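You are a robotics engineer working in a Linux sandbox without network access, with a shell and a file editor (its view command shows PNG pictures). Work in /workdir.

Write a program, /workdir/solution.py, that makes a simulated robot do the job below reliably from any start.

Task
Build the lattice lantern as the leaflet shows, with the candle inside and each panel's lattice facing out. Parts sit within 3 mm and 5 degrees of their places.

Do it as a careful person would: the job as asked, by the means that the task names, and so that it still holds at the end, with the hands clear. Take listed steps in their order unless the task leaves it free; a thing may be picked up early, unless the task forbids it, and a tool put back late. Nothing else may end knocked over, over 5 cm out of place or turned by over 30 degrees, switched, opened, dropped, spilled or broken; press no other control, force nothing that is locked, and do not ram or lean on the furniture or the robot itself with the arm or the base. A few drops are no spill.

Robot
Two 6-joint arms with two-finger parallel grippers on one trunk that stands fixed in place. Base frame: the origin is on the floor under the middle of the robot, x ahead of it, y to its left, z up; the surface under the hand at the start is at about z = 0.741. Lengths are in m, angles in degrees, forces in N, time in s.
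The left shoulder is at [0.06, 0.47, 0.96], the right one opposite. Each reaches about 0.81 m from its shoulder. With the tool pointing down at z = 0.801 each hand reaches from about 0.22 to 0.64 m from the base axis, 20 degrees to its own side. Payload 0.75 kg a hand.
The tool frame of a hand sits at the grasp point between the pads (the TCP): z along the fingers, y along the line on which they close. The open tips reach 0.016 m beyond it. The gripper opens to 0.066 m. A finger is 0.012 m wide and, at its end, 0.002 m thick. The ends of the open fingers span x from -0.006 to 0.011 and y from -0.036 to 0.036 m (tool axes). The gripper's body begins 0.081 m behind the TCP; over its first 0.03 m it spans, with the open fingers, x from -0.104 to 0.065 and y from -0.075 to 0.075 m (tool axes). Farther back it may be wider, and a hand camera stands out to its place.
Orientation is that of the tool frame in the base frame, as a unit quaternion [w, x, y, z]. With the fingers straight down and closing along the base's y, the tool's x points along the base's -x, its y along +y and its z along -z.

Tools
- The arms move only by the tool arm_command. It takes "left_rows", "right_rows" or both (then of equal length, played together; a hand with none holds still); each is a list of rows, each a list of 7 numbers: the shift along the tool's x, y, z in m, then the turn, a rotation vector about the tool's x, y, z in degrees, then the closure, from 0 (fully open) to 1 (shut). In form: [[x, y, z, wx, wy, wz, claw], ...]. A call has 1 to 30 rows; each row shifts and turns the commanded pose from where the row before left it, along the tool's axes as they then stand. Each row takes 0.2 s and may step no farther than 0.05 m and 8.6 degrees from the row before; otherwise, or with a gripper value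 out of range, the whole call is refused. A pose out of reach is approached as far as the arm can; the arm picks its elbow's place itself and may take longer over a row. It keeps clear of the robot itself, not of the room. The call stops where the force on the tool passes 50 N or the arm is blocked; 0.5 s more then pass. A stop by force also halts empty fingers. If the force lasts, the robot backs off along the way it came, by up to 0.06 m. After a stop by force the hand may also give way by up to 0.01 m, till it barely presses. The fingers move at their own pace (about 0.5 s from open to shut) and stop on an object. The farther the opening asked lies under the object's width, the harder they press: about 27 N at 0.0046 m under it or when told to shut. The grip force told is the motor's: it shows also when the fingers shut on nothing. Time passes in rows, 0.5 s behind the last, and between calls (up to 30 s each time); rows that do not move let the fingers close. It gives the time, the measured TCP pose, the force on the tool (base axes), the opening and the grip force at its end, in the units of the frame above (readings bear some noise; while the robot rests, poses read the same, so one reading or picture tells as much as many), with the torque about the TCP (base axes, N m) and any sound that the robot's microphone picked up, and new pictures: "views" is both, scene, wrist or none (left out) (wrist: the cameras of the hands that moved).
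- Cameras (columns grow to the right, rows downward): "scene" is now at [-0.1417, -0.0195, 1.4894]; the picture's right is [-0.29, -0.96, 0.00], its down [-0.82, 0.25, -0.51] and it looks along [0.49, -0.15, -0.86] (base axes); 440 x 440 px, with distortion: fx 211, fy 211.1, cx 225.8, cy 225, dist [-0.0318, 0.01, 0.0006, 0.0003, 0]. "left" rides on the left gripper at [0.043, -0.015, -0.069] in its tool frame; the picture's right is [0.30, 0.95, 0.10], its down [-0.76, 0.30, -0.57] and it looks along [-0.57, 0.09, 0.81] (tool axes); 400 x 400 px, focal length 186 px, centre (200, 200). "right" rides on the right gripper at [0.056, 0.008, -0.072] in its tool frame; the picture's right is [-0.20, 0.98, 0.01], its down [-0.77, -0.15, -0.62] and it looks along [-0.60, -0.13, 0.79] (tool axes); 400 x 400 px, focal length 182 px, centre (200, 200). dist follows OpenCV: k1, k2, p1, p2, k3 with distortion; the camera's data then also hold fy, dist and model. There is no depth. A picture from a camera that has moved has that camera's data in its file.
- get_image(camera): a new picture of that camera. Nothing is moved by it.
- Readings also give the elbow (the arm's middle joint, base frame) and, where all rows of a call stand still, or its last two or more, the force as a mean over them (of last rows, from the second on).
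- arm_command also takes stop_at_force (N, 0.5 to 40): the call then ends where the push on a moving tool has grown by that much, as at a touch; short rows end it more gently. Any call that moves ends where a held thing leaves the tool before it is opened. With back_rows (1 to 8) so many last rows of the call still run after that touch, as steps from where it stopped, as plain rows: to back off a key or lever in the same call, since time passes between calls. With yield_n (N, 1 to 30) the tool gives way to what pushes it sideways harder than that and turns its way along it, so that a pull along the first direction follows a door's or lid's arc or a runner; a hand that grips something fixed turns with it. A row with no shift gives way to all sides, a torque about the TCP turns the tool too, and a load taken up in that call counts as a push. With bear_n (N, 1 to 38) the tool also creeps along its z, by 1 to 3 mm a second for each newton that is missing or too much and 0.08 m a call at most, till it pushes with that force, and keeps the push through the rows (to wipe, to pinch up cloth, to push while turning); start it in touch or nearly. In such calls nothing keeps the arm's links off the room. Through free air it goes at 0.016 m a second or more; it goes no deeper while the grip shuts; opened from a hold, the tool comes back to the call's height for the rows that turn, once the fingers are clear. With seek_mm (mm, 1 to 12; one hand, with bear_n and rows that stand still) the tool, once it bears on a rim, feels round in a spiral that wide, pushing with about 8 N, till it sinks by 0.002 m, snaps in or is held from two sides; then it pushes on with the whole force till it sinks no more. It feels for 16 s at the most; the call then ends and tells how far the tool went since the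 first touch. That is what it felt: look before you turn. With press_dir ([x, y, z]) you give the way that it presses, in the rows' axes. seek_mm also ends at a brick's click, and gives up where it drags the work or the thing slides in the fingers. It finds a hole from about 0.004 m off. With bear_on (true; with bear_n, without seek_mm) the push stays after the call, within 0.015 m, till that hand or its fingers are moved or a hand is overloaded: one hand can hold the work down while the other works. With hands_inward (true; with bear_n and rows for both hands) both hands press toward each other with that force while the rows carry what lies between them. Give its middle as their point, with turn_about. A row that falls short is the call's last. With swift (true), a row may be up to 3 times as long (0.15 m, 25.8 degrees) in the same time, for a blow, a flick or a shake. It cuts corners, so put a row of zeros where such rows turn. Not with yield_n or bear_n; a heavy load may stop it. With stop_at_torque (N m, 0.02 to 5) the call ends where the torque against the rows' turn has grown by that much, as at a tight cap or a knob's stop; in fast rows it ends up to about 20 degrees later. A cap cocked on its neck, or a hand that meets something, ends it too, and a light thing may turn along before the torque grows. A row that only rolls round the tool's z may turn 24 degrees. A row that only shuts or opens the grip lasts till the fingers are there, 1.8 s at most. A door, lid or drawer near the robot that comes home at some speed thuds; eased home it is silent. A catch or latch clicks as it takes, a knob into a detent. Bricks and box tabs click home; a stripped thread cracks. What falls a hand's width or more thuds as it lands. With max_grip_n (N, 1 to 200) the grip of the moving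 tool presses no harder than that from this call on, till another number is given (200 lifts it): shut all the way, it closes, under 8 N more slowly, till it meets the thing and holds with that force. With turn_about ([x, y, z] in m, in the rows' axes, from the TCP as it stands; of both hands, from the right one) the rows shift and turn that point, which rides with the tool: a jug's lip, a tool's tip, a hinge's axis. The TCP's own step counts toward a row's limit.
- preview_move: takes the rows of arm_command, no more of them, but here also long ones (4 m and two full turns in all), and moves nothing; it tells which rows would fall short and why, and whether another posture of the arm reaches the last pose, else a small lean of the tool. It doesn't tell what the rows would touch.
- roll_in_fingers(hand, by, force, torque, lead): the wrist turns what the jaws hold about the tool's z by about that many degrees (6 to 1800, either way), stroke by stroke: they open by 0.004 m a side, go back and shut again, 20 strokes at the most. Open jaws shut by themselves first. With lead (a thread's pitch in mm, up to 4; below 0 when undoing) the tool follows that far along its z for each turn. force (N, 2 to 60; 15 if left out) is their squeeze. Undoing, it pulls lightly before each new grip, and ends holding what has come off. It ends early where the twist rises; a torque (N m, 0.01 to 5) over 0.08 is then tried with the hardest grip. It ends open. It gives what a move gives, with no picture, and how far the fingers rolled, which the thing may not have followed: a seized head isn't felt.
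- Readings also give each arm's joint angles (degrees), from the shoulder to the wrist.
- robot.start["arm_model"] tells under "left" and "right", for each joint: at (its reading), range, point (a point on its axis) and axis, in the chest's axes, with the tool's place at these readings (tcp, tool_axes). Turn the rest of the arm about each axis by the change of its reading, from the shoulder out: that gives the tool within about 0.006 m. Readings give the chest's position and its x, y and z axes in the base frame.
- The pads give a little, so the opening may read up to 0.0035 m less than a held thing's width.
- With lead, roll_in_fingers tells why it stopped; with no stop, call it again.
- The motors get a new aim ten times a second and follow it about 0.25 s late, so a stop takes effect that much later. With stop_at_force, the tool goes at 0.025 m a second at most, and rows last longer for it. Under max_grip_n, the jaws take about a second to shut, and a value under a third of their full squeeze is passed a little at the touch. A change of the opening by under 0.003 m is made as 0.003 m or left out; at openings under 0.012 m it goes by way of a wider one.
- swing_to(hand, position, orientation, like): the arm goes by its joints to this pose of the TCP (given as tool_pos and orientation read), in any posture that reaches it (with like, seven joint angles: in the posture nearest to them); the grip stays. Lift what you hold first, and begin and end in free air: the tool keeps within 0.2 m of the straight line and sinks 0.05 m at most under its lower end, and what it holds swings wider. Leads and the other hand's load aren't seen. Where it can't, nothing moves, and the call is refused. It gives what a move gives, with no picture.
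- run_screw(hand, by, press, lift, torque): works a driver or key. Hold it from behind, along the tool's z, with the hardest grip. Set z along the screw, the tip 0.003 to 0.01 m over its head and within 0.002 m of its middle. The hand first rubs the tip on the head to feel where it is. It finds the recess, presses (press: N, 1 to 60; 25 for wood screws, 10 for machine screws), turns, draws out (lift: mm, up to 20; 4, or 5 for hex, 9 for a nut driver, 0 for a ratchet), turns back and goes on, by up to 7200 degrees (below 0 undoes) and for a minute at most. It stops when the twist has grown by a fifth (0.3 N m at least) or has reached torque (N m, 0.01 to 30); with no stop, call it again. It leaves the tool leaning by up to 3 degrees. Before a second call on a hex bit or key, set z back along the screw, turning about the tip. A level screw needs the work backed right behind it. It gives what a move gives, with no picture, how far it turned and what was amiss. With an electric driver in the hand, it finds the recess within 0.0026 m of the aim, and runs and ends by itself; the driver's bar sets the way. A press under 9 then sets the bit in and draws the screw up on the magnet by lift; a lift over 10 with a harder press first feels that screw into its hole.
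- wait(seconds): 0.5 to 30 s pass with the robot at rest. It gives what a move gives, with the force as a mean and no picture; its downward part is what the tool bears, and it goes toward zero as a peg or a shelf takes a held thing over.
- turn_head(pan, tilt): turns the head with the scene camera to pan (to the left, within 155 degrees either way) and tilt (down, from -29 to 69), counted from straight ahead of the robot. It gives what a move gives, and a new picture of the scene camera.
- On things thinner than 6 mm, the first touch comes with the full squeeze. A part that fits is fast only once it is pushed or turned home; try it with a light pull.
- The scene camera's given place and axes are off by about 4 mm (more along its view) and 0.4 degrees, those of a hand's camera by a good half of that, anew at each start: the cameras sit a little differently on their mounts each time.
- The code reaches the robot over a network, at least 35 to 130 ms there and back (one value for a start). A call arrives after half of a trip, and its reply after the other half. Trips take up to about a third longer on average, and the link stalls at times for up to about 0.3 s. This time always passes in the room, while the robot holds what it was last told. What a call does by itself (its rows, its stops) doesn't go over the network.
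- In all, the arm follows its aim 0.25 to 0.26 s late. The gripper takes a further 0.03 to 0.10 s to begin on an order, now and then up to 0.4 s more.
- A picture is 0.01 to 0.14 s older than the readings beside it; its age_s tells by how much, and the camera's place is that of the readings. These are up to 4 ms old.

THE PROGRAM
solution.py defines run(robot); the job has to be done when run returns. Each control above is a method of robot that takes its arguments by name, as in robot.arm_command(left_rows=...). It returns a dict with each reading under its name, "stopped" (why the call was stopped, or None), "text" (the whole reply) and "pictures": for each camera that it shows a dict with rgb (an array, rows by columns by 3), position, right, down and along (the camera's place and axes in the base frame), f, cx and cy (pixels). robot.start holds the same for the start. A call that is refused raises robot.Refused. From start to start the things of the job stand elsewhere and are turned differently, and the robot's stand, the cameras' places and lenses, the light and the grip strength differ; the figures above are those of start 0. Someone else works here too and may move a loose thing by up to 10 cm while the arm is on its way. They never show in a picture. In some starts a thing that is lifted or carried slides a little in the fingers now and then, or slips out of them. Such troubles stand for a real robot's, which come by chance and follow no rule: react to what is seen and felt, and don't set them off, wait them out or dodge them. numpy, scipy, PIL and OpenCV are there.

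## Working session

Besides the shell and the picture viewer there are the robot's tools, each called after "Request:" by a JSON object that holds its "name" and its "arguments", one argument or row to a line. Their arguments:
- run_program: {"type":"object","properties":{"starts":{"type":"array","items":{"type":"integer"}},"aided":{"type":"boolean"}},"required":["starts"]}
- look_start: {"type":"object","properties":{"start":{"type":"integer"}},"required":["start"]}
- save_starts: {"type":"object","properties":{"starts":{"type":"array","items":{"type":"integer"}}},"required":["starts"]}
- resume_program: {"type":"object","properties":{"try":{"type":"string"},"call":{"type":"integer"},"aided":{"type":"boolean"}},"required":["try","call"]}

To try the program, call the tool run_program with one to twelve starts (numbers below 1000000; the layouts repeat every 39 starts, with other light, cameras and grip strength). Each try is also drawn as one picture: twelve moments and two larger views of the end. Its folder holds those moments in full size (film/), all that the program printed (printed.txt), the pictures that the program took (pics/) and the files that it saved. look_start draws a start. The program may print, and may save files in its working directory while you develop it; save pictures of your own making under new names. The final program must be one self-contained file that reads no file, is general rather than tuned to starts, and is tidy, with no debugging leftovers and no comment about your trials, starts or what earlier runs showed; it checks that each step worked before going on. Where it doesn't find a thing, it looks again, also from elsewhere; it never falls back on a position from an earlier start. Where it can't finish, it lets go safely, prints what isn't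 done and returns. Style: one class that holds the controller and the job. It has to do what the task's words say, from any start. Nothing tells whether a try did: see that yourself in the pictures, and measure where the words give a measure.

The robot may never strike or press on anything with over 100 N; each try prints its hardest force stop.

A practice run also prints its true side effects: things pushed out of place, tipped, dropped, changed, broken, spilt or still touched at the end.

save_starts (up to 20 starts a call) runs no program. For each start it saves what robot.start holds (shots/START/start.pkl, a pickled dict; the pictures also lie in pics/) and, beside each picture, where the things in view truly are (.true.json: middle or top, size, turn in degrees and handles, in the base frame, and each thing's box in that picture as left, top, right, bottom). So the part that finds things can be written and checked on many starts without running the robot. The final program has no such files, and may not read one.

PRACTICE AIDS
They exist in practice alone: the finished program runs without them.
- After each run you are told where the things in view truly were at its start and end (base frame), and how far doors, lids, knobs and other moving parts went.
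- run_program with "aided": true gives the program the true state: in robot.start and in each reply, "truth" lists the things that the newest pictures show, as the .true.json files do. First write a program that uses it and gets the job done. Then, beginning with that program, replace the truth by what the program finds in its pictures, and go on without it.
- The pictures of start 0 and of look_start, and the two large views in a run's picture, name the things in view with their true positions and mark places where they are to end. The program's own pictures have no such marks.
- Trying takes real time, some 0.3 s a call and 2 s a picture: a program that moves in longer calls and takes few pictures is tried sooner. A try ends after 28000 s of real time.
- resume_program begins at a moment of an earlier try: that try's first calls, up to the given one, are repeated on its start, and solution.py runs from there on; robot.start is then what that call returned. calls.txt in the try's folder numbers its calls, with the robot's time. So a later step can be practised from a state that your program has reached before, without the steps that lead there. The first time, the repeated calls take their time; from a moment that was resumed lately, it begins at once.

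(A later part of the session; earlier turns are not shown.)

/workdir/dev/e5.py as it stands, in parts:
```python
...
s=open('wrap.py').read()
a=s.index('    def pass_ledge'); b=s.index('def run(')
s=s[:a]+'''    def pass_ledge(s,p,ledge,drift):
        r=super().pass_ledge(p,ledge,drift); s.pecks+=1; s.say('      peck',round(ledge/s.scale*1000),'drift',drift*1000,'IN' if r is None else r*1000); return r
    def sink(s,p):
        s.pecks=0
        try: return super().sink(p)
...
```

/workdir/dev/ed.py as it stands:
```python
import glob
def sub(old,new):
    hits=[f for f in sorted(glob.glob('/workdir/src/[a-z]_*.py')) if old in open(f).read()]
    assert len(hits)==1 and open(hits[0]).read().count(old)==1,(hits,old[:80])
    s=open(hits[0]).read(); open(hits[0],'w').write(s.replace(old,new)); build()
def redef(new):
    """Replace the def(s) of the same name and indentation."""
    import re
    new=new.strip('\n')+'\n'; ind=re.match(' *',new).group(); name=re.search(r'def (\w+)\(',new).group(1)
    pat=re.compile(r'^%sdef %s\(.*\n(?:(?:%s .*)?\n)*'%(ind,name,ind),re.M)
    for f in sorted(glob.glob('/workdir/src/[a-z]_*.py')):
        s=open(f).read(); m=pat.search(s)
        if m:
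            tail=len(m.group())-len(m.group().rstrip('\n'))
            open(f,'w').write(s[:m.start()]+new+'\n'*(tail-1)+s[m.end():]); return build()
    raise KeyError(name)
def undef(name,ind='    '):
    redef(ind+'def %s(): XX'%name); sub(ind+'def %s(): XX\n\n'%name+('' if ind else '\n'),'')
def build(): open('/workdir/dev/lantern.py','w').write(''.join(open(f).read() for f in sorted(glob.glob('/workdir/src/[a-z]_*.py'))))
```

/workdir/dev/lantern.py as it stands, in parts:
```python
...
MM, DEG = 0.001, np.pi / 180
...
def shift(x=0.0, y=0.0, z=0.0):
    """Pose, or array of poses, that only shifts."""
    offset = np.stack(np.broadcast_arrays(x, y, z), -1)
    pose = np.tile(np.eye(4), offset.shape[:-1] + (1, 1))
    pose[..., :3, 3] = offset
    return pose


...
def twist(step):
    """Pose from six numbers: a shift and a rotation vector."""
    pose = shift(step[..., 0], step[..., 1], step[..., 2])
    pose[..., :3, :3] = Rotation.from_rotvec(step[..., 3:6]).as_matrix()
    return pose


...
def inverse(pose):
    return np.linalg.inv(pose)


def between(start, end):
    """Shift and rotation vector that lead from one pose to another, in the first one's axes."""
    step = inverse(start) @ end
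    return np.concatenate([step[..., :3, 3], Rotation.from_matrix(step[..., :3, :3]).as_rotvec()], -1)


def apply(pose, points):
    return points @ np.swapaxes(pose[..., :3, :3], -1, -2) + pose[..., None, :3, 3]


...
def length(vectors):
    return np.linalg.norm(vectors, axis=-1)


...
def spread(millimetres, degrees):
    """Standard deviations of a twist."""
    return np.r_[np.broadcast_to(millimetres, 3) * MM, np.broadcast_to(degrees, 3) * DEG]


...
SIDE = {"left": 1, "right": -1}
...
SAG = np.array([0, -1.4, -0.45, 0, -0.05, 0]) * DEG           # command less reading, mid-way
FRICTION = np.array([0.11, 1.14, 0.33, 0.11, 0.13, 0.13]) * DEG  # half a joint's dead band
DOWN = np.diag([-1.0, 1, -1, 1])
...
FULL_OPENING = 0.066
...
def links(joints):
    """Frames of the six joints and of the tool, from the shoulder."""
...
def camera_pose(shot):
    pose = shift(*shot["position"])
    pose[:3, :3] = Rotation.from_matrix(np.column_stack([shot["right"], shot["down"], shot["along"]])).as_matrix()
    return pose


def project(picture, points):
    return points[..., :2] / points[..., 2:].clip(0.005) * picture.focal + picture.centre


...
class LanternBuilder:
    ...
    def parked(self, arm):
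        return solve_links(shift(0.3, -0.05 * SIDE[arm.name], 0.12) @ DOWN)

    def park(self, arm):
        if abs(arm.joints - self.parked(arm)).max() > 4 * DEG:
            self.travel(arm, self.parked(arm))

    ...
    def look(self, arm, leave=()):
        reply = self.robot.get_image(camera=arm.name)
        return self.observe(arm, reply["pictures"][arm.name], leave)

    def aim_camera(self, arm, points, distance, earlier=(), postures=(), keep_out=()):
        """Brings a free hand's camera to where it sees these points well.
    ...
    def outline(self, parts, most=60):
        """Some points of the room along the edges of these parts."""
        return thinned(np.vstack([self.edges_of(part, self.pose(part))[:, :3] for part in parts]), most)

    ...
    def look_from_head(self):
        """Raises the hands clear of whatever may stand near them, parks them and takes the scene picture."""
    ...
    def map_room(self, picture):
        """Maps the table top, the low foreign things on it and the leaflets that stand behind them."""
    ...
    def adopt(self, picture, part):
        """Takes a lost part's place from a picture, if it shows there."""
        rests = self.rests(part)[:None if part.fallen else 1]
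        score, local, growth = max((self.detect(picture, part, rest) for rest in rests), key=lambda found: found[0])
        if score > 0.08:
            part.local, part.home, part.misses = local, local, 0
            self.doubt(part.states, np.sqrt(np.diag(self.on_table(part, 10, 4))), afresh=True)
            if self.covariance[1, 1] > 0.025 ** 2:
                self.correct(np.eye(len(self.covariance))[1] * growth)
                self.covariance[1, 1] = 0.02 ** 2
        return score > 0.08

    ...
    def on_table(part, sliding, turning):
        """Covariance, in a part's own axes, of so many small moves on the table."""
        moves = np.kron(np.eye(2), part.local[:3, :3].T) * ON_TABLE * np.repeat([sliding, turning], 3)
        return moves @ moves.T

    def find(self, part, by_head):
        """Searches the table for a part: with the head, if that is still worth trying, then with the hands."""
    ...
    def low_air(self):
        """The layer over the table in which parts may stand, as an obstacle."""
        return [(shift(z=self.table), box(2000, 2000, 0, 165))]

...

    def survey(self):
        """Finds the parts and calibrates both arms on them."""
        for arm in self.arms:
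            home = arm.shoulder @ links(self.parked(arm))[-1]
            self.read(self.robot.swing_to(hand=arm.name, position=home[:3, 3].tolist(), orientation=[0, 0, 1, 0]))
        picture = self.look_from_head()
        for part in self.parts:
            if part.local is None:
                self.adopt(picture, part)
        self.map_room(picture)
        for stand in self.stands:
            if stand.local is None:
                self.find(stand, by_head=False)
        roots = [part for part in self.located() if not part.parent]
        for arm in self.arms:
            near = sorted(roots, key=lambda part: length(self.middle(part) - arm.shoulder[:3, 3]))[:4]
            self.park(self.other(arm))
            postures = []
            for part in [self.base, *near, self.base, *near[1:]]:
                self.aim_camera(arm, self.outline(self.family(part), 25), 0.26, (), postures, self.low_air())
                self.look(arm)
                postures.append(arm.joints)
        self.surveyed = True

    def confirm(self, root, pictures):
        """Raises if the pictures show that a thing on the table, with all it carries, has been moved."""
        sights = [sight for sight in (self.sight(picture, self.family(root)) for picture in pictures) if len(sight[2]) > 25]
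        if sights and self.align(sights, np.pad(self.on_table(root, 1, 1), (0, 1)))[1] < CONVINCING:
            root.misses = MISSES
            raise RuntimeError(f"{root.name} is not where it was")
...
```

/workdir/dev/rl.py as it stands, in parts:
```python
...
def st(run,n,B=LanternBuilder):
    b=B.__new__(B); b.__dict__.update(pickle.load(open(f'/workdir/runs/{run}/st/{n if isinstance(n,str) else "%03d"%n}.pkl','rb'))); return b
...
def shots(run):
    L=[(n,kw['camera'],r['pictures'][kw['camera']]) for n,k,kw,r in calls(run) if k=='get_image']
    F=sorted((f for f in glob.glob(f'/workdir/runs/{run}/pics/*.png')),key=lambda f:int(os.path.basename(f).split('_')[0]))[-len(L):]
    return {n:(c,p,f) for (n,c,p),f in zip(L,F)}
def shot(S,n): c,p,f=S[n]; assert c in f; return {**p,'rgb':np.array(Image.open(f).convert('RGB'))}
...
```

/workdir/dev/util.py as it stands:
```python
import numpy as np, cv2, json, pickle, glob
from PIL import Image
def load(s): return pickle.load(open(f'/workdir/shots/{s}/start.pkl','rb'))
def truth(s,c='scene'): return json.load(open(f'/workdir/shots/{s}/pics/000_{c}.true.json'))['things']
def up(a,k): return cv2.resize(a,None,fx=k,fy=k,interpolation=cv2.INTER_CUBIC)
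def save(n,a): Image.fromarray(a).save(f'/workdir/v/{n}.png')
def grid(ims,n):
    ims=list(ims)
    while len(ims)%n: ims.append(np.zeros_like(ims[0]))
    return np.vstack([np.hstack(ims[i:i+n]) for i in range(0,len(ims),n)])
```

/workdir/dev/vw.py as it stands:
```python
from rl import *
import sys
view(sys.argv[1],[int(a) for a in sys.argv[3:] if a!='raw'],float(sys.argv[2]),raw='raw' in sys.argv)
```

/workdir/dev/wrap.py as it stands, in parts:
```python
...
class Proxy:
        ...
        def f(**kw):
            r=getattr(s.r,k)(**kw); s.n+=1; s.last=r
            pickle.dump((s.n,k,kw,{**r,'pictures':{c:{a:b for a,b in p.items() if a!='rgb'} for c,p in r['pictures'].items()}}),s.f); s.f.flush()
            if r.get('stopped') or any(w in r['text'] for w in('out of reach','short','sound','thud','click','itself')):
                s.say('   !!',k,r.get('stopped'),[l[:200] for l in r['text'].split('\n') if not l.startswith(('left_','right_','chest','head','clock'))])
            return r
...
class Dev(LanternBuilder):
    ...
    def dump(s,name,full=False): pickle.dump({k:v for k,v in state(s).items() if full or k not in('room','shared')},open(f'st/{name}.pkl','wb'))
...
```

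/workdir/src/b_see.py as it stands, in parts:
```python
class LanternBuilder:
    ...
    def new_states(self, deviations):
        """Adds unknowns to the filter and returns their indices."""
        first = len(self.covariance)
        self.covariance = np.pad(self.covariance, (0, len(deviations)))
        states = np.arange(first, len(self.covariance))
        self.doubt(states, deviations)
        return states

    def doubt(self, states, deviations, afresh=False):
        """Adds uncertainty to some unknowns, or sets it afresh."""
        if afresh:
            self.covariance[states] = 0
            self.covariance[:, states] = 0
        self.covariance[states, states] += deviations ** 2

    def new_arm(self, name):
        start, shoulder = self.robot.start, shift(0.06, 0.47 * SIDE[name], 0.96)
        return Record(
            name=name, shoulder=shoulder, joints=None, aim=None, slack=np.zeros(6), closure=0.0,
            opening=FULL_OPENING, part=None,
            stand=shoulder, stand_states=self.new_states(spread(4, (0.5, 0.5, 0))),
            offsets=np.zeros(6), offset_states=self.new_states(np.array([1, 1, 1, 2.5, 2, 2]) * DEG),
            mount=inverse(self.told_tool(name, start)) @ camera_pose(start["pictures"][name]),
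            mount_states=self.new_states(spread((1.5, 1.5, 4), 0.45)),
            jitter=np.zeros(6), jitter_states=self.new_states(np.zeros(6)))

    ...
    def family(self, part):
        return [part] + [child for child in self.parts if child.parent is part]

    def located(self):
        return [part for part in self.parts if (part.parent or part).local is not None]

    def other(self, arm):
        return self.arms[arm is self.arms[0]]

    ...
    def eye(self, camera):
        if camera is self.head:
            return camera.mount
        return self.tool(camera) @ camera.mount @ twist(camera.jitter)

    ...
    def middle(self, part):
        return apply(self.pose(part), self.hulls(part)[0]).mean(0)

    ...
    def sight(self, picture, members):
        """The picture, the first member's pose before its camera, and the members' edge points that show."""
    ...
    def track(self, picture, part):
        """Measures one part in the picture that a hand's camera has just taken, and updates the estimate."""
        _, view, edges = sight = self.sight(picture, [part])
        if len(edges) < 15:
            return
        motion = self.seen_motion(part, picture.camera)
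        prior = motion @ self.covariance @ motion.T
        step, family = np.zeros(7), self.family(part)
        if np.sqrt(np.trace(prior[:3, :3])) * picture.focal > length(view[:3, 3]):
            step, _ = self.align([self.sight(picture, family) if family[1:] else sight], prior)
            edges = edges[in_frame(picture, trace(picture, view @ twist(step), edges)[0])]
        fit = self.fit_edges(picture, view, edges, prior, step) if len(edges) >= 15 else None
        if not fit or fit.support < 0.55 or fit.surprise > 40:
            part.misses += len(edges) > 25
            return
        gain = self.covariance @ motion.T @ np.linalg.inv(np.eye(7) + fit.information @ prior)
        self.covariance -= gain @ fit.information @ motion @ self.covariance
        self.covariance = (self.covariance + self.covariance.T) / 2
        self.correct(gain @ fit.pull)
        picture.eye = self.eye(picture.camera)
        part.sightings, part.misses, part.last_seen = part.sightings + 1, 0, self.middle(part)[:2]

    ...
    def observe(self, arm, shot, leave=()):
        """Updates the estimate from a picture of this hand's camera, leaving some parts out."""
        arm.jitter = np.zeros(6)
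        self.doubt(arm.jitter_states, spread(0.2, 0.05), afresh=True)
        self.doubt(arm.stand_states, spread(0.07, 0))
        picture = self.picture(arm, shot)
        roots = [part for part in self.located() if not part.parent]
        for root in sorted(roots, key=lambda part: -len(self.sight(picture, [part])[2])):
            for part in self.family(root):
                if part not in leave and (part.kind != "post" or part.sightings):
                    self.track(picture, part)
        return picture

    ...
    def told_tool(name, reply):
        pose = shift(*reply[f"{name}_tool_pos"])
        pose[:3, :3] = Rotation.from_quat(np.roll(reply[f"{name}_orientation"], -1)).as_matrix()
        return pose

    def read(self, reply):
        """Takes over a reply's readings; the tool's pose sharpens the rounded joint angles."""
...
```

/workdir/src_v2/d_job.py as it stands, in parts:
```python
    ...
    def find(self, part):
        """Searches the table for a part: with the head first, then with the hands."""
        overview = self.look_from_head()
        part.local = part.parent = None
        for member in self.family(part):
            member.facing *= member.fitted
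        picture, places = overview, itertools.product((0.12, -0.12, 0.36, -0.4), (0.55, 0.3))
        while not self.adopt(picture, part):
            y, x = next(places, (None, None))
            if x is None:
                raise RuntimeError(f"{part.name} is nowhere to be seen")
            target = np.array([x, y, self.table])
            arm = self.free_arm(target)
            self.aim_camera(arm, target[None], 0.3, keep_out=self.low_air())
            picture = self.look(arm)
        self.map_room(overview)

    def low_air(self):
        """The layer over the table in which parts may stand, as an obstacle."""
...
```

View /workdir/v/a.png

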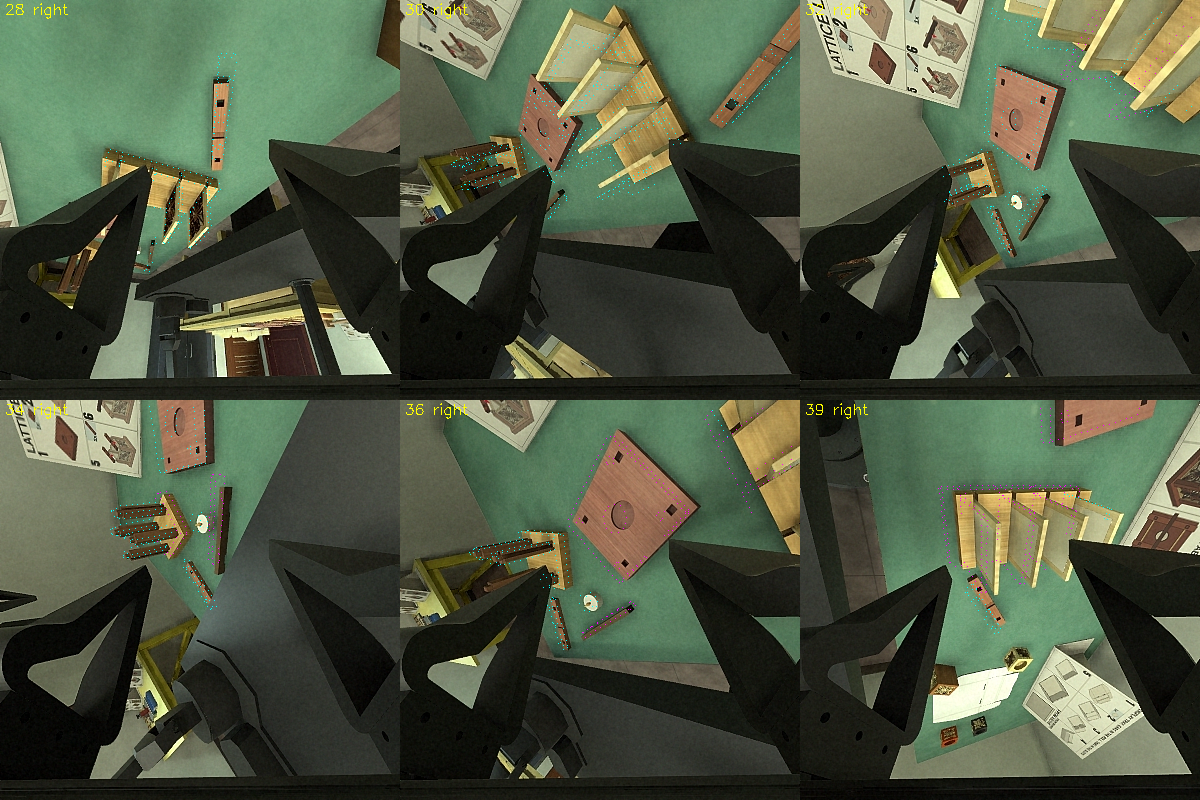

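```bash
cd /workdir/dev; cat > y1.py <<'E'
from rl import *
import sys
class T(LanternBuilder):
    def fit_edges(s,pic,view,edges,prior,step):
        r=super().fit_edges(pic,view,edges,prior,step); s.info=(len(edges),round(r.support,2),round(r.surprise,1),step[:6]*U); return r
    def track(s,pic,p):
        s.info=None; m=p.sightings; super().track(pic,p)
        if s.info: print('   ',p.name,*s.info,'OK' if p.sightings>m else 'miss')
run=sys.argv[1]; S=shots(run)
for n in sorted(S):
    if int(sys.argv[2])<=n<=int(sys.argv[3]) and S[n][0]!='scene':
        b=st(run,n,T); a=b.arms[S[n][0]=='right']; print(n,a.name,a.offsets/DEG,between(a.shoulder,a.stand)*U,'s %.3f z %.4f'%(b.scale,b.table)); b.observe(a,shot(S,n))
E
python y1.py 016_start19 20 34; python vw.py 016_start19 1 20 22 24 26
```

```text
21 left [-1.1  0.1 -0.6  1.1  0.9 -0.6] [-5.7  4.9  1.2  0.   0.3  0. ] s 0.982 z 0.7357
    rail 2 203 0.99 0.3 [0. 0. 0. 0. 0. 0.] OK
    base 1 197 0.98 0.6 [0. 0. 0. 0. 0. 0.] OK
    holder 1 111 0.98 0.5 [0. 0. 0. 0. 0. 0.] OK
    handle 1 112 0.82 1.1 [0. 0. 0. 0. 0. 0.] OK
    rack 1 70 0.97 0.7 [0. 0. 0. 0. 0. 0.] OK
    panel 1 52 0.98 0.1 [0. 0. 0. 0. 0. 0.] OK
    panel 2 56 0.96 0.1 [0. 0. 0. 0. 0. 0.] OK
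    candle 1 40 0.93 0.2 [0. 0. 0. 0. 0. 0.] OK
23 left [-1.2  0.1 -0.5  1.1  0.9 -0.6] [-5.8  5.2  1.6  0.   0.3  0. ] s 0.981 z 0.7356
    holder 1 147 1.0 0.6 [0. 0. 0. 0. 0. 0.] OK
    rack 1 132 0.97 1.5 [0. 0. 0. 0. 0. 0.] OK
    panel 1 42 0.88 0.9 [0. 0. 0. 0. 0. 0.] OK
    panel 2 46 0.8 1.6 [0. 0. 0. 0. 0. 0.] OK
    panel 3 48 0.67 0.7 [0. 0. 0. 0. 0. 0.] OK
    panel 4 49 0.76 0.2 [0. 0. 0. 0. 0. 0.] OK
    base 1 121 0.96 0.8 [0. 0. 0. 0. 0. 0.] OK
    rail 2 45 0.88 3.2 [0. 0. 0. 0. 0. 0.] OK
    handle 1 35 0.56 0.3 [0. 0. 0. 0. 0. 0.] OK
    rail 1 15 0.66 0.1 [0. 0. 0. 0. 0. 0.] OK
26 right [0. 0. 0. 0. 0. 0.] [0. 0. 0. 0. 0. 0.] s 0.982 z 0.7357
    base 1 254 1.0 6.6 [16.9  4.4  0.6  1.1 -1.2  1.3] OK
    rack 1 256 0.95 4.5 [-0.5 -0.3  1.2 -0.1  0.3  0.1] OK
    panel 2 120 0.99 3.0 [0. 0. 0. 0. 0. 0.] OK
    panel 3 66 0.99 1.0 [0. 0. 0. 0. 0. 0.] OK
    rail 2 67 1.0 1.4 [0. 0. 0. 0. 0. 0.] OK
    holder 1 80 0.94 0.2 [0. 0. 0. 0. 0. 0.] OK
    candle 1 41 0.98 0.3 [0. 0. 0. 0. 0. 0.] OK
    handle 1 49 0.57 2.6 [0. 0. 0. 0. 0. 0.] OK
28 right [ 0.5 -0.1  0.3 -1.2  0.5  1.9] [-4.   1.2  1.8 -0.3 -0.3 -0. ] s 0.982 z 0.7348
    rail 1 153 0.93 35.3 [24.7 -3.   4.1 -0.6 -2.7  1.5] OK
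    rack 1 147 0.72 5.8 [0. 0. 0. 0. 0. 0.] OK
    panel 3 60 0.57 0.9 [0. 0. 0. 0. 0. 0.] OK
    panel 4 56 0.76 0.4 [0. 0. 0. 0. 0. 0.] OK
30 right [ 0.2  0.7 -0.7 -1.7  0.2  2.2] [-3.8 -1.   2.8 -0.8 -0.3 -0. ] s 0.981 z 0.7337
    rack 1 211 0.67 23.4 [-0.9 -9.3  2.9 -0.5  0.5 -0.6] OK
    panel 1 95 0.65 2.3 [0. 0. 0. 0. 0. 0.] OK
    panel 2 86 0.56 0.5 [0. 0. 0. 0. 0. 0.] OK
    panel 3 80 0.53 1.8 [0. 0. 0. 0. 0. 0.] miss
    panel 4 54 0.48 0.1 [0. 0. 0. 0. 0. 0.] miss
    base 1 137 0.64 1.1 [0. 0. 0. 0. 0. 0.] OK
    rail 1 126 0.77 31.1 [0. 0. 0. 0. 0. 0.] OK
    holder 1 34 0.56 0.1 [0. 0. 0. 0. 0. 0.] OK
    handle 1 42 0.68 1.2 [0. 0. 0. 0. 0. 0.] OK
32 right [ 1.  -0.3 -0.2 -1.9 -0.3  3.4] [-3.7 -5.8  3.5 -1.3  0.5 -0. ] s 0.980 z 0.7359
    base 1 191 0.67 36.8 [-0.  -4.2 -2.7 -0.4  0.2 -0.2] OK
    rack 1 57 0.47 1.4 [0. 0. 0. 0. 0. 0.] miss
    panel 1 18 0.26 0.0 [0. 0. 0. 0. 0. 0.] miss
    panel 2 42 0.34 0.4 [0. 0. 0. 0. 0. 0.] miss
    panel 3 63 0.33 0.9 [0. 0. 0. 0. 0. 0.] miss
    panel 4 56 0.51 2.8 [0. 0. 0. 0. 0. 0.] miss
    rail 2 65 0.82 9.1 [0. 0. 0. 0. 0. 0.] OK
    handle 1 62 0.31 4.2 [0. 0. 0. 0. 0. 0.] miss
    holder 1 54 0.47 0.5 [0. 0. 0. 0. 0. 0.] miss
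    candle 1 18 0.64 0.3 [0. 0. 0. 0. 0. 0.] OK
34 right [ 1.5 -0.2 -0.4 -2.1 -0.3  4.4] [ -2.7 -10.1   4.3  -1.2   0.5  -0. ] s 0.980 z 0.7345
    base 1 126 0.51 0.1 [0. 0. 0. 0. 0. 0.] miss
    handle 1 104 0.55 1.3 [0. 0. 0. 0. 0. 0.] miss
    rail 2 76 0.64 1.9 [0. 0. 0. 0. 0. 0.] OK
    holder 1 64 0.6 3.7 [0. 0. 0. 0. 0. 0.] OK
    candle 1 21 0.74 0.4 [0. 0. 0. 0. 0. 0.] OK
```

View /workdir/v/a.png

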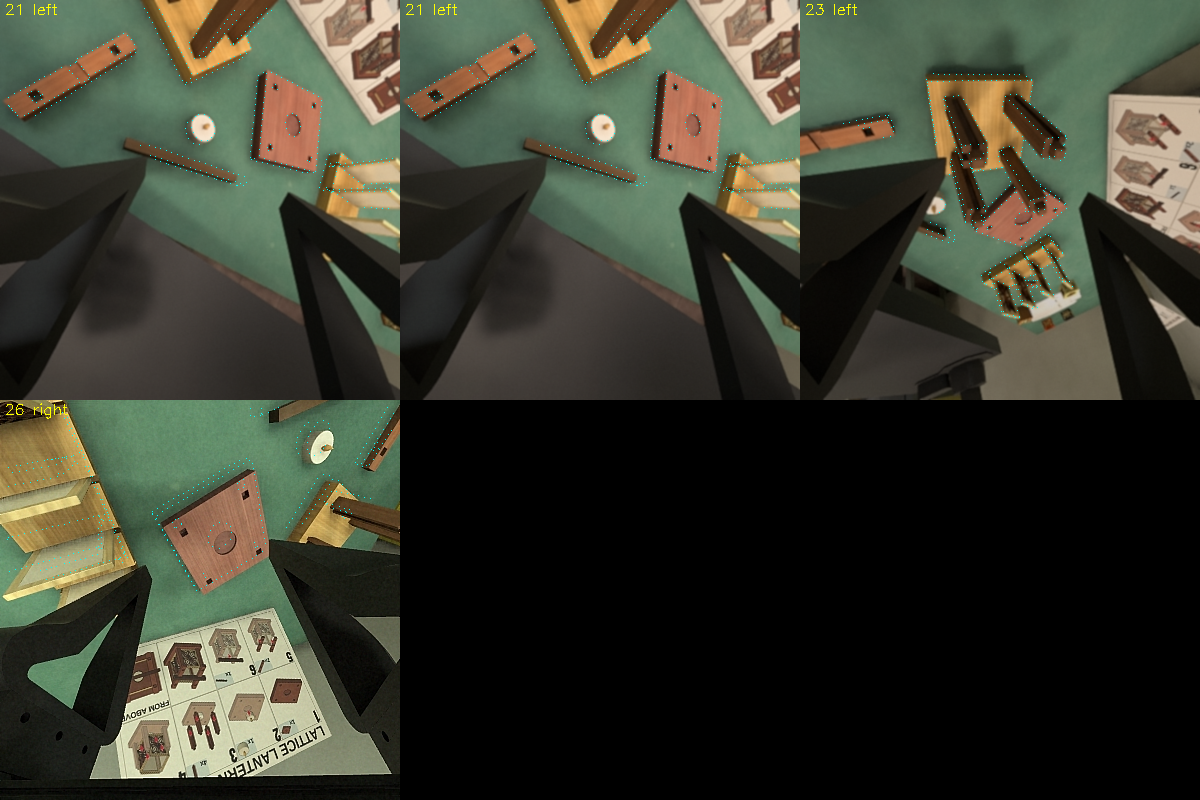

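```bash
cd /workdir/dev; cat > y2.py <<'E'
from rl import *
import sys
R=[]
class T(LanternBuilder):
    def fit_edges(s,pic,view,edges,prior,step):
        r=super().fit_edges(pic,view,edges,prior,step); s.info=(len(edges),r.support,r.surprise,bool(step.any())); return r
    def track(s,pic,p):
        s.info=None; m=p.sightings; super().track(pic,p)
        if s.info: R.append((s.run,s.n,s.surveyed,p.kind,p.name,*s.info,p.sightings>m))
for run in sys.argv[2:]:
    S=shots(run)
    for n in sorted(S):
        if S[n][0]!='scene' and (n<50 or n%3==0):
            b=st(run,n,T); b.run,b.n=run,n; a=b.arms[S[n][0]=='right']; b.observe(a,shot(S,n),[x.part for x in b.arms if x.part]+[p for p in b.parts if p.parent is b.base and not p.fitted])
pickle.dump(R,open(sys.argv[1],'wb'))
E
(python y2.py /tmp/r1.pkl 016_start{10,11,12,13,14,15,21} &  python y2.py /tmp/r2.pkl 014_start{2,4,6,7,9,33} 016_start{5,18}; wait)
cat > y3.py <<'E'
import pickle,numpy as np
R=pickle.load(open('/tmp/r1.pkl','rb'))+pickle.load(open('/tmp/r2.pkl','rb'))
np.set_printoptions(precision=2,suppress=True,linewidth=200)
for sv in (False,True):
  for k in ('base','rack','holder','panel','post','candle','rail','handle'):
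    A=np.array([r[5:] for r in R if r[2]==sv and r[3]==k and r[5]>60],float)
    if len(A): print(sv,k,len(A),'support',np.percentile(A[:,1],[1,5,20,50]),'surprise',np.percentile(A[:,2],[50,90,99,100]),'miss %.3f'%(1-A[:,4].mean()))
for r in R:
    if r[7]>15 or (r[3] in('base','rack','holder') and r[5]>60 and r[6]<.7): print(r[0],r[1],r[4],r[5],'%.2f %.1f'%r[6:8],*r[8:])
E
python y3.py
```

```text
False base 228 support [0.92 0.97 0.99 1.  ] surprise [ 1.03  4.76 12.24 14.63] miss 0.000
False rack 194 support [0.87 0.93 0.97 0.99] surprise [ 1.34  4.78 16.79 36.15] miss 0.000
False holder 147 support [0.89 0.95 0.97 0.99] surprise [ 0.53  3.46 10.41 12.72] miss 0.000
False panel 347 support [0.61 0.85 0.93 0.97] surprise [ 0.6   2.81  8.32 16.31] miss 0.000
False candle 1 support [0.98 0.98 0.98 0.98] surprise [2.67 2.67 2.67 2.67] miss 0.000
False rail 221 support [0.68 0.94 0.97 0.99] surprise [0.64 3.08 7.56 9.97] miss 0.000
False handle 102 support [0.86 0.89 0.95 0.99] surprise [ 1.39  4.65 17.44 18.95] miss 0.000
True base 555 support [0.89 0.95 0.98 0.99] surprise [ 0.41  1.83  6.34 24.93] miss 0.005
True rack 495 support [0.87 0.91 0.97 0.99] surprise [ 1.18  3.94 10.48 34.27] miss 0.000
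True holder 239 support [0.87 0.93 0.98 1.  ] surprise [ 0.47  2.33  6.13 10.6 ] miss 0.000
True panel 869 support [0.74 0.83 0.91 0.97] surprise [ 0.61  3.28  9.62 22.29] miss 0.002
True post 1273 support [0.53 0.78 0.87 0.93] surprise [ 1.12  4.83 13.76 29.82] miss 0.010
True candle 23 support [0.83 0.87 0.89 0.96] surprise [1.27 2.34 2.93 3.09] miss 0.000
True rail 454 support [0.49 0.86 0.94 0.98] surprise [  0.8    6.4   20.48 122.29] miss 0.018
True handle 166 support [0.73 0.82 0.92 0.97] surprise [0.62 2.79 4.82 6.05] miss 0.000
016_start10 384 post 4 213 0.97 15.5 False True
016_start10 594 rail 2 249 0.96 45.4 False False
016_start11 28 rack 1 282 0.97 16.0 True True
016_start11 30 rack 1 277 1.00 36.2 True True
016_start11 243 post 2 337 0.98 17.5 False True
016_start11 420 post 3 124 0.87 15.2 False True
016_start12 11 panel 4 68 0.90 16.3 True True
016_start12 678 base 1 98 0.45 0.5 False False
016_start12 777 rail 1 156 0.93 16.1 False True
016_start12 801 rail 1 155 0.95 18.2 False True
016_start12 834 rail 2 135 0.93 18.8 False True
016_start13 29 handle 1 142 1.00 17.5 True True
016_start13 29 rack 1 95 0.99 25.9 True True
016_start13 585 rail 1 276 0.98 16.4 False True
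016_start13 588 rail 1 256 0.97 122.3 False False
016_start14 483 post 1 40 0.84 30.0 False True
016_start14 696 panel 2 85 0.86 22.3 False True
016_start15 19 rack 1 95 0.99 16.1 False True
016_start15 126 post 3 295 0.95 15.7 False True
016_start15 705 rail 1 200 0.85 26.6 False True
016_start15 747 rail 2 178 0.96 30.4 False True
016_start21 414 post 3 116 0.91 29.8 False True
016_start21 489 rack 1 527 0.96 24.0 False True
016_start21 537 rack 1 601 0.97 15.9 False True
016_start21 564 panel 3 62 0.88 19.9 False True
014_start2 960 post 4 99 0.45 19.5 False False
014_start2 966 post 4 98 0.44 15.4 False False
014_start2 975 post 2 112 0.62 15.2 False True
014_start2 1086 rail 2 168 0.48 16.8 False False
014_start4 51 base 1 261 0.06 11.2 True False
014_start4 558 base 1 25 0.90 20.4 False True
014_start4 558 panel 1 86 0.94 20.0 False True
014_start4 558 panel 4 118 0.88 20.5 False True
014_start4 594 rail 1 230 0.84 16.6 False True
014_start6 666 rail 2 286 0.97 22.4 False True
014_start7 510 base 1 86 1.00 24.9 False True
014_start7 510 panel 3 55 0.87 18.9 False True
014_start7 510 panel 4 45 0.58 24.4 False True
014_start7 639 rail 2 121 0.96 16.8 False True
014_start9 255 rack 1 326 0.98 34.3 False True
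014_start9 261 rack 1 224 0.97 16.3 False True
014_start33 594 post 4 80 0.77 18.5 False True
014_start33 690 base 1 31 1.00 20.7 False True
016_start5 10 handle 1 92 0.93 19.0 True True
016_start5 639 post 4 98 0.92 21.7 False True
016_start18 48 base 1 217 0.07 13.5 True False
```

```bash
cd /workdir/dev; python y1.py 016_start19 4 24 | grep -v "panel\|candle\|rail 2" | cut -c1-110 | head -60
```

```text
5 left [0. 0. 0. 0. 0. 0.] [0. 0. 0. 0. 0. 0.] s 0.977 z 0.7410
    base 1 255 0.99 1.6 [ 9.6 -6.  -3.7 -0.9  0.  -0.1] OK
    rack 1 143 0.95 0.9 [ 4.  -4.1  0.7 -0.2  0.1  0.6] OK
    holder 1 127 1.0 2.0 [-2.4 -5.8  2.3 -0.3 -0.1 -0.6] OK
7 left [-0.6 -0.1 -0.   0.2  1.1  0.1] [-1.3 -1.4  0.8  0.1 -0.1  0. ] s 0.971 z 0.7378
    holder 1 88 0.98 1.1 [-4.  -2.2  1.2  0.1  0.5 -0.5] OK
    handle 1 61 0.94 2.5 [-16.4  -2.9   0.2   0.3   0.   -0.3] OK
9 left [-0.6 -0.6  0.2  0.8  0.4 -0.1] [-2.7 -0.9  1.3  0.4  0.4  0. ] s 0.974 z 0.7357
    base 1 183 1.0 0.8 [ 3.   0.   1.7  0.  -0.6  0.1] OK
    handle 1 118 0.73 1.5 [-0.2  0.7 -0.6  0.3  0.1 -0.3] OK
    rack 1 99 0.97 3.5 [-0.  -0.3 -0.6 -0.2 -0.  -0. ] OK
    holder 1 51 1.0 2.3 [ 1.  -0.5  1.7  0.  -0.   0. ] OK
    rail 1 20 0.9 6.7 [-20.   -0.1   1.6  -0.   -0.   -3.1] OK
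11 left [-0.7 -0.5  0.   0.9  0.7 -0.1] [-3.4  1.2  1.   0.3  0.6  0. ] s 0.968 z 0.7383
    base 1 210 0.95 7.7 [ 1.1 -4.7 -0.4 -0.3  0.2 -0. ] OK
    handle 1 117 0.71 15.7 [0. 0. 0. 0. 0. 0.] OK
    holder 1 63 1.0 6.8 [0. 0. 0. 0. 0. 0.] OK
    rack 1 28 0.95 1.9 [0. 0. 0. 0. 0. 0.] OK
14 left [-0.8  0.2 -0.3  1.1  0.6 -0.5] [-6.1  3.7  2.   0.   0.3  0. ] s 0.979 z 0.7348
    base 1 244 0.98 2.1 [0. 0. 0. 0. 0. 0.] OK
    holder 1 154 0.96 3.5 [0. 0. 0. 0. 0. 0.] OK
    handle 1 72 0.64 0.5 [0. 0. 0. 0. 0. 0.] OK
    rack 1 17 0.98 1.4 [0. 0. 0. 0. 0. 0.] OK
16 left [-0.9  0.1 -0.4  1.1  0.8 -0.6] [-5.9  3.8  1.5  0.   0.3  0. ] s 0.982 z 0.7350
    base 1 258 1.0 0.8 [0. 0. 0. 0. 0. 0.] OK
    handle 1 87 0.67 0.8 [0. 0. 0. 0. 0. 0.] OK
    holder 1 73 1.0 0.2 [0. 0. 0. 0. 0. 0.] OK
    rack 1 60 0.8 1.1 [0. 0. 0. 0. 0. 0.] OK
18 left [-1.   0.1 -0.5  1.1  0.9 -0.6] [-5.7  3.9  1.3  0.   0.3  0. ] s 0.982 z 0.7354
    rack 1 197 0.95 2.5 [0. 0. 0. 0. 0. 0.] OK
    base 1 133 1.0 1.9 [0. 0. 0. 0. 0. 0.] OK
    handle 1 104 0.72 2.0 [0. 0. 0. 0. 0. 0.] OK
    holder 1 86 1.0 0.6 [0. 0. 0. 0. 0. 0.] OK
    rail 1 56 0.69 2.8 [0. 0. 0. 0. 0. 0.] OK
21 left [-1.1  0.1 -0.6  1.1  0.9 -0.6] [-5.7  4.9  1.2  0.   0.3  0. ] s 0.982 z 0.7357
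    base 1 197 0.98 0.6 [0. 0. 0. 0. 0. 0.] OK
    holder 1 111 0.98 0.5 [0. 0. 0. 0. 0. 0.] OK
    handle 1 112 0.82 1.1 [0. 0. 0. 0. 0. 0.] OK
    rack 1 70 0.97 0.7 [0. 0. 0. 0. 0. 0.] OK
23 left [-1.2  0.1 -0.5  1.1  0.9 -0.6] [-5.8  5.2  1.6  0.   0.3  0. ] s 0.981 z 0.7356
    holder 1 147 1.0 0.6 [0. 0. 0. 0. 0. 0.] OK
    rack 1 132 0.97 1.5 [0. 0. 0. 0. 0. 0.] OK
    base 1 121 0.96 0.8 [0. 0. 0. 0. 0. 0.] OK
    handle 1 35 0.56 0.3 [0. 0. 0. 0. 0. 0.] OK
    rail 1 15 0.66 0.1 [0. 0. 0. 0. 0. 0.] OK
```

```bash
cd /workdir/dev; cat > e7.py <<'E'
from ed import *
sub('''FRICTION = np.array(''','''ARM_ERRORS = np.r_[spread(4, (0.5, 0.5, 0)), np.array([1, 1, 1, 2.5, 2, 2]) * DEG,
                   spread((1.5, 1.5, 4), 0.45)]                # of an arm's shoulder, joints and camera
FRICTION = np.array(''')
redef('''
    def new_arm(self, name):
        start, shoulder, states = self.robot.start, shift(0.06, 0.47 * SIDE[name], 0.96), self.new_states(ARM_ERRORS)
        return Record(
            name=name, shoulder=shoulder, joints=None, aim=None, slack=np.zeros(6), closure=0.0,
            opening=FULL_OPENING, part=None, states=states,
            stand=shoulder, stand_states=states[:6], offsets=np.zeros(6), offset_states=states[6:12],
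            mount=inverse(self.told_tool(name, start)) @ camera_pose(start["pictures"][name]), mount_states=states[12:],
            jitter=np.zeros(6), jitter_states=self.new_states(np.zeros(6)))
''')
sub('''        if not fit or fit.support < 0.55 or fit.surprise > 40:
            part.misses += len(edges) > 25
            return
''','''        resting = not (part.parent or part.arm)
        if not fit or fit.support < (0.8 if resting else 0.58) or fit.surprise > 30:
            part.misses += len(edges) > 25
            if resting and len(edges) > 25:
                self.doubt(part.states, np.sqrt(np.diag(self.on_table(part, 4, 3))))
                self.doubt(picture.camera.states, 0.1 * ARM_ERRORS * (part in self.stands))
            return
''')
sub('''        """Measures one part in the picture that a hand's camera has just taken, and updates the estimate."""
''','''        """Measures one part in the picture that a hand's camera has just taken, and updates the estimate.

        Where a thing on the table doesn't match, the estimate is loosened so that the next picture can mend it.
        """
''')
sub('''key=lambda part: -len(self.sight(picture, [part])[2])):''','''key=lambda part: (part not in self.stands, -len(self.sight(picture, [part])[2]))):''')
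sub('''(part.kind != "post" or part.sightings)''','''(part.sightings or part in self.stands or root.kind == "rack")''')
sub('''part.local, part.home, part.misses = local, local, 0''','''part.local, part.home, part.misses, part.sightings = local, local, 0, 0''')
redef('''
    def survey(self):
        """Finds the parts and calibrates both arms on them."""
        roots = [part for part in self.parts if not part.parent]
        for part in roots:
            part.local = None
        for arm in self.arms:
            home = arm.shoulder @ links(self.parked(arm))[-1]
            self.read(self.robot.swing_to(hand=arm.name, position=home[:3, 3].tolist(), orientation=[0, 0, 1, 0]))
            self.doubt(arm.states, ARM_ERRORS, afresh=True)
            arm.slack = np.zeros(6)
        picture = self.look_from_head()
        roots = [part for part in roots if self.adopt(picture, part) or part in self.stands]
        self.map_room(picture)
        for stand in self.stands:
            if stand.local is None:
                self.find(stand, by_head=False)
        for arm in self.arms:
            near = sorted(roots, key=lambda part: length(self.middle(part) - arm.shoulder[:3, 3]))[:4]
            self.park(self.other(arm))
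            postures = []
            for part in [self.base, *near, self.base, *near[1:], self.base]:
                self.aim_camera(arm, self.outline(self.family(part), 25), 0.26, (), postures, self.low_air())
                self.track(self.look(arm, [part] * (part not in self.stands)), part) if part not in self.stands else self.look(arm)
                postures.append(arm.joints)
            if self.base.misses:
                raise RuntimeError(f"the {arm.name} hand's pictures do not agree with each other")
        self.surveyed = True
''')
sub('''                self.track(self.look(arm, [part] * (part not in self.stands)), part) if part not in self.stands else self.look(arm)
''','''                picture = self.look(arm)
                if not part.sightings:
                    self.track(picture, part)
''')
E
python e7.py; grep -n "swing_to" -B2 -A6 ../runs/016_start19/lantern_used.txt | head -5
cat > y4.py <<'E'
# replay the survey's pictures with the current filter, optionally with a corruption
from rl import *
import sys
class T(LanternBuilder):
    def fit_edges(s,pic,view,edges,prior,step):
        r=super().fit_edges(pic,view,edges,prior,step); s.info='%d %.2f %.0f'%(len(edges),r.support,r.surprise); return r
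    def track(s,pic,p):
        s.info=None; m=p.misses; super().track(pic,p)
        if p.misses>m: s.out.append(f'{s.n}:{p.name}({s.info})')
def replay(run,corrupt=None):
    S=shots(run); end=min(int(f[-7:-4]) for f in glob.glob(f'/workdir/runs/{run}/st/step???.pkl')); ns=[n for n in sorted(S) if n<=end and S[n][0]!='scene']
    b=st(run,ns[0],T); b.out=[]
    for a in b.arms: a.states=np.r_[a.stand_states,a.offset_states,a.mount_states]
    first=min(n for n in ns if S[n][0]=='right')
    for n in ns:
        o=st(run,n); b.n=n
        for a,c in zip(b.arms,o.arms): a.joints,a.opening=c.joints,c.opening
        if corrupt is not None and n==first: b.base.local=b.base.local@twist(corrupt)
        a=b.arms[S[n][0]=='right']; pic=b.observe(a,shot(S,n))
        roots=[p for p in b.located() if not p.parent]; d=[abs(length(b.middle(p)-pic.eye[:3,3])-.3)+length(project(pic,apply(inverse(pic.eye),b.middle(p)[None]))-[200,130])/300 for p in roots]
        p=roots[np.argmin(d)]
        if not p.sightings: b.track(pic,p)
    print(run,'misses',b.base.misses,*[a.offsets/DEG for a in b.arms],*b.out)
for run in sys.argv[1:]:
    replay(run)
    for c in ([8,0,0,0,0,0],[15,15,0,0,0,2],[0,35,0,0,0,0]): replay(run,np.array(c)/U)
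E
python y4.py 016_start19 016_start11 016_start13
```

```text
1303-        for arm in self.arms:
1304-            home = arm.shoulder @ links(self.parked(arm))[-1]
1305:            self.read(self.robot.swing_to(hand=arm.name, position=home[:3, 3].tolist(), orientation=[0, 0, 1, 0]))
1306-        picture = self.look_from_head()
1307-        for part in self.parts:
016_start19 misses 0 [-0.4  0.1 -0.5  1.1  0.8 -0.6] [ 0.4  0.2 -0.1 -1.4  0.8  1.4] 34:rail 2(77 0.78 0)
016_start19 misses 0 [-0.5  0.1 -0.5  1.1  0.9 -0.7] [ 0.3  0.2 -0.1 -1.4  0.8  1.4] 26:rack 1(224 0.64 14) 30:base 1(148 0.88 55) 34:rail 2(78 0.79 0)
016_start19 misses 0 [-1.5  0.1 -0.5  1.1  0.9 -0.7] [ 1.1  0.1 -0.3 -1.5  0.8  1.4] 26:rack 1(219 0.56 3) 26:holder 1(60 0.98 38) 26:candle 1(42 0.56 3) 30:handle 1(26 0.67 0) 32:rail 2(68 0.52 3) 39:rack 1(240 0.69 7) 44:holder 1(48 0.98 30)
016_start19 misses 0 [-0.1  0.1 -0.5  1.1  0.9 -0.7] [ 1.   0.   0.1 -1.4  0.7  1.2] 26:rack 1(255 0.58 12) 26:panel 1(27 0.21 0) 26:holder 1(92 0.37 1) 26:rail 2(61 1.00 34) 26:candle 1(41 0.51 26) 26:handle 1(54 0.58 4) 30:base 1(150 0.72 3) 30:handle 1(43 0.73 11) 34:rail 2(77 0.80 2)
016_start11 misses 0 [-1.   0.4 -0.7  3.   0.3 -1.8] [ 1.3 -0.5  0.  -5.1  0.   3.4] 30:rack 1(276 0.46 18)
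016_start11 misses 0 [-1.   0.4 -0.7  3.   0.3 -1.8] [ 1.5 -1.   0.6 -5.3  0.3  2.8] 26:rack 1(202 0.48 2) 28:base 1(159 0.22 2) 34:base 1(137 0.31 1) 36:rack 1(146 0.21 2) 40:base 1(193 1.00 42) 40:rail 1(205 0.40 9)
016_start11 misses 0 [-1.9  0.3 -0.6  3.   0.3 -1.7] [ 2.4 -0.3  0.  -5.1  0.   2.7] 26:rack 1(250 0.34 3) 26:panel 2(71 0.15 5) 26:rail 1(73 0.95 37) 28:rack 1(267 0.77 23) 28:panel 4(76 0.06 0) 28:holder 1(76 0.29 5) 30:rack 1(155 0.79 2) 32:panel 4(29 0.07 0) 34:rail 1(161 0.79 58) 34:handle 1(92 0.49 0) 38:rack 1(134 0.66 1) 38:panel 4(77 0.04 0) 40:rack 1(184 0.78 0) 40:panel 4(70 0.17 1)
016_start11 misses 0 [-0.9  0.3 -0.7  3.   0.3 -1.8] [ 1.4 -0.5  0.  -5.1  0.1  3. ] 26:base 1(261 0.99 52) 28:base 1(165 0.33 6) 32:base 1(294 1.00 36)
016_start13 misses 0 [-0.2  0.3  0.2  2.1 -0.7 -0.5] [-0.3 -0.2  0.3  2.1 -1.1  1.7]
016_start13 misses 0 [-0.5  0.3  0.2  2.1 -0.7 -0.5] [-0.4 -0.4  0.4  2.  -1.1  1.7] 27:holder 1(82 0.80 1) 33:rack 1(108 0.61 4) 39:base 1(272 0.55 15)
016_start13 misses 0 [-0.4  0.3  0.2  2.1 -0.7 -0.5] [ 0.4 -0.3  0.3  2.  -1.   1.7] 27:holder 1(82 0.35 6) 27:rail 2(63 0.46 13) 27:rail 1(59 0.29 22) 31:rack 1(297 0.68 18) 31:base 1(55 1.00 31) 36:candle 1(26 1.00 30)
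016_start13 misses 0 [-0.2  0.3  0.2  2.1 -0.7 -0.6] [-0.3 -0.1  0.3  2.1 -1.1  1.5] 27:base 1(262 1.00 40) 31:base 1(133 0.19 3) 33:base 1(229 1.00 38)
```

```bash
cd /workdir/dev; cat u9.py dry.sh x4.py
```

```text
from u4 import *
np.set_printoptions(precision=1,suppress=True,linewidth=200)
def world(s,B=LanternBuilder):
    st=load(s); b=B(Record(start=st)); pic=b.picture(b.head,st['pictures']['scene']); T=layout(s)
    g=lambda k:[x for x in T if x['name']==NAME[k]]
    b.correct(np.eye(len(b.covariance))[1]*(g('rack')[0]['size'][1]/.22-1)); b.table=g('rack')[0]['foot_top_z'][0]; b.covariance[1,1]=0
    for p in b.parts:
        if not p.parent:
            i=int(p.name[-1])-1
            if i<len(g(p.kind)): x=g(p.kind)[i]; p.local=shift(*x['centre'][:2])@turn(Z,x['yaw']*DEG)
            else:
                sc,l,_=b.detect(pic,p); p.local=l if sc>.08 else None
    for p in b.parts:
        if p.parent:
            x=min(g(p.kind),key=lambda x:length(b.middle(p)-x['centre'])); P=b.pose(p); a=x['yaw']*DEG-np.arctan2(P[1,0],P[0,0])
            p.local=p.local@turn(Z,a+np.pi*(p.kind=='panel')); p.facing[:]=1; p.sightings=1
    for p in b.parts: p.home=p.local
    b.room=Record(distances=np.ones(GRID+(2,),np.float32),free=np.float32(np.minimum(GRID_X-.2,.68-GRID_X)[:,None]*np.ones(GRID)))
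    for a in b.arms: a.joints=b.parked(a)
    b.surveyed=True; return b
def tilt(g): return np.degrees(np.arccos(-g[2,2]))
def dry(b):
    out=[]
    def slide(p):
        m=b.better_place(p)
        if m: out.append('[%s%s%d %.0f %.0f %.0f]'%(p.kind[0].upper(),m[0].name[0],round(tilt(m[1])/12),*(m[2]-b.pose(p))[:2,3]*100,between(b.pose(p),m[2])[5]/DEG)); p.local=shift(z=-b.table)@m[2]
    slide(b.base); slide(b.base)
    for kind in('candle','post','panel','rail','handle'):
        for _ in b.all_of(kind):
            parts=[p for p in b.located() if p.kind==kind and not p.fitted]
            if not parts: continue
            if kind=='panel': slide(b.parts[1])
            r=b.next_route(parts if kind in FACES else parts[:1])
            if not r: out.append('XXX'); p=parts[0]; p.local=b.seats(kind)[0,0]
            else: out.append(''.join('%s%d'%(a.name[0],round(tilt(g)/12)) for a,g,_ in r.legs)+('s%d'%round(r.skew/DEG) if r.skew else '')); p=r.part; p.local=r.seat
            p.parent=b.base; p.fitted=True
        out.append('|')
    return out
if __name__=='__main__':
  sh={}
  for s in range(int(sys.argv[1]),39,2):
    b=world(s); b.shared=sh; t=time.time(); P=b.pose(b.base); print('%2d %.2f %5.2f %2.0f'%(s,*P[:2,3],np.degrees(np.arctan2(P[1,0],P[0,0]))%90),*dry(b),'%.0fs'%(time.time()-t),flush=True)
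export OMP_NUM_THREADS=1 OPENBLAS_NUM_THREADS=1
(python u9.py 0 > /tmp/a0 & python u9.py 1 > /tmp/a1; wait); cat /tmp/a0 /tmp/a1 | sort -n
from rl import *
from top import top
import sys
ims=[]
for r in sys.argv[1:]:
    r,_,n=r.partition(':'); f=sorted(glob.glob(f'/workdir/runs/{r}/st/step*'))[0]; b=st(r,n or os.path.basename(f)[:-4]); ims.append(top(b,r))
save('a',grid(ims,min(3,len(ims))))
```

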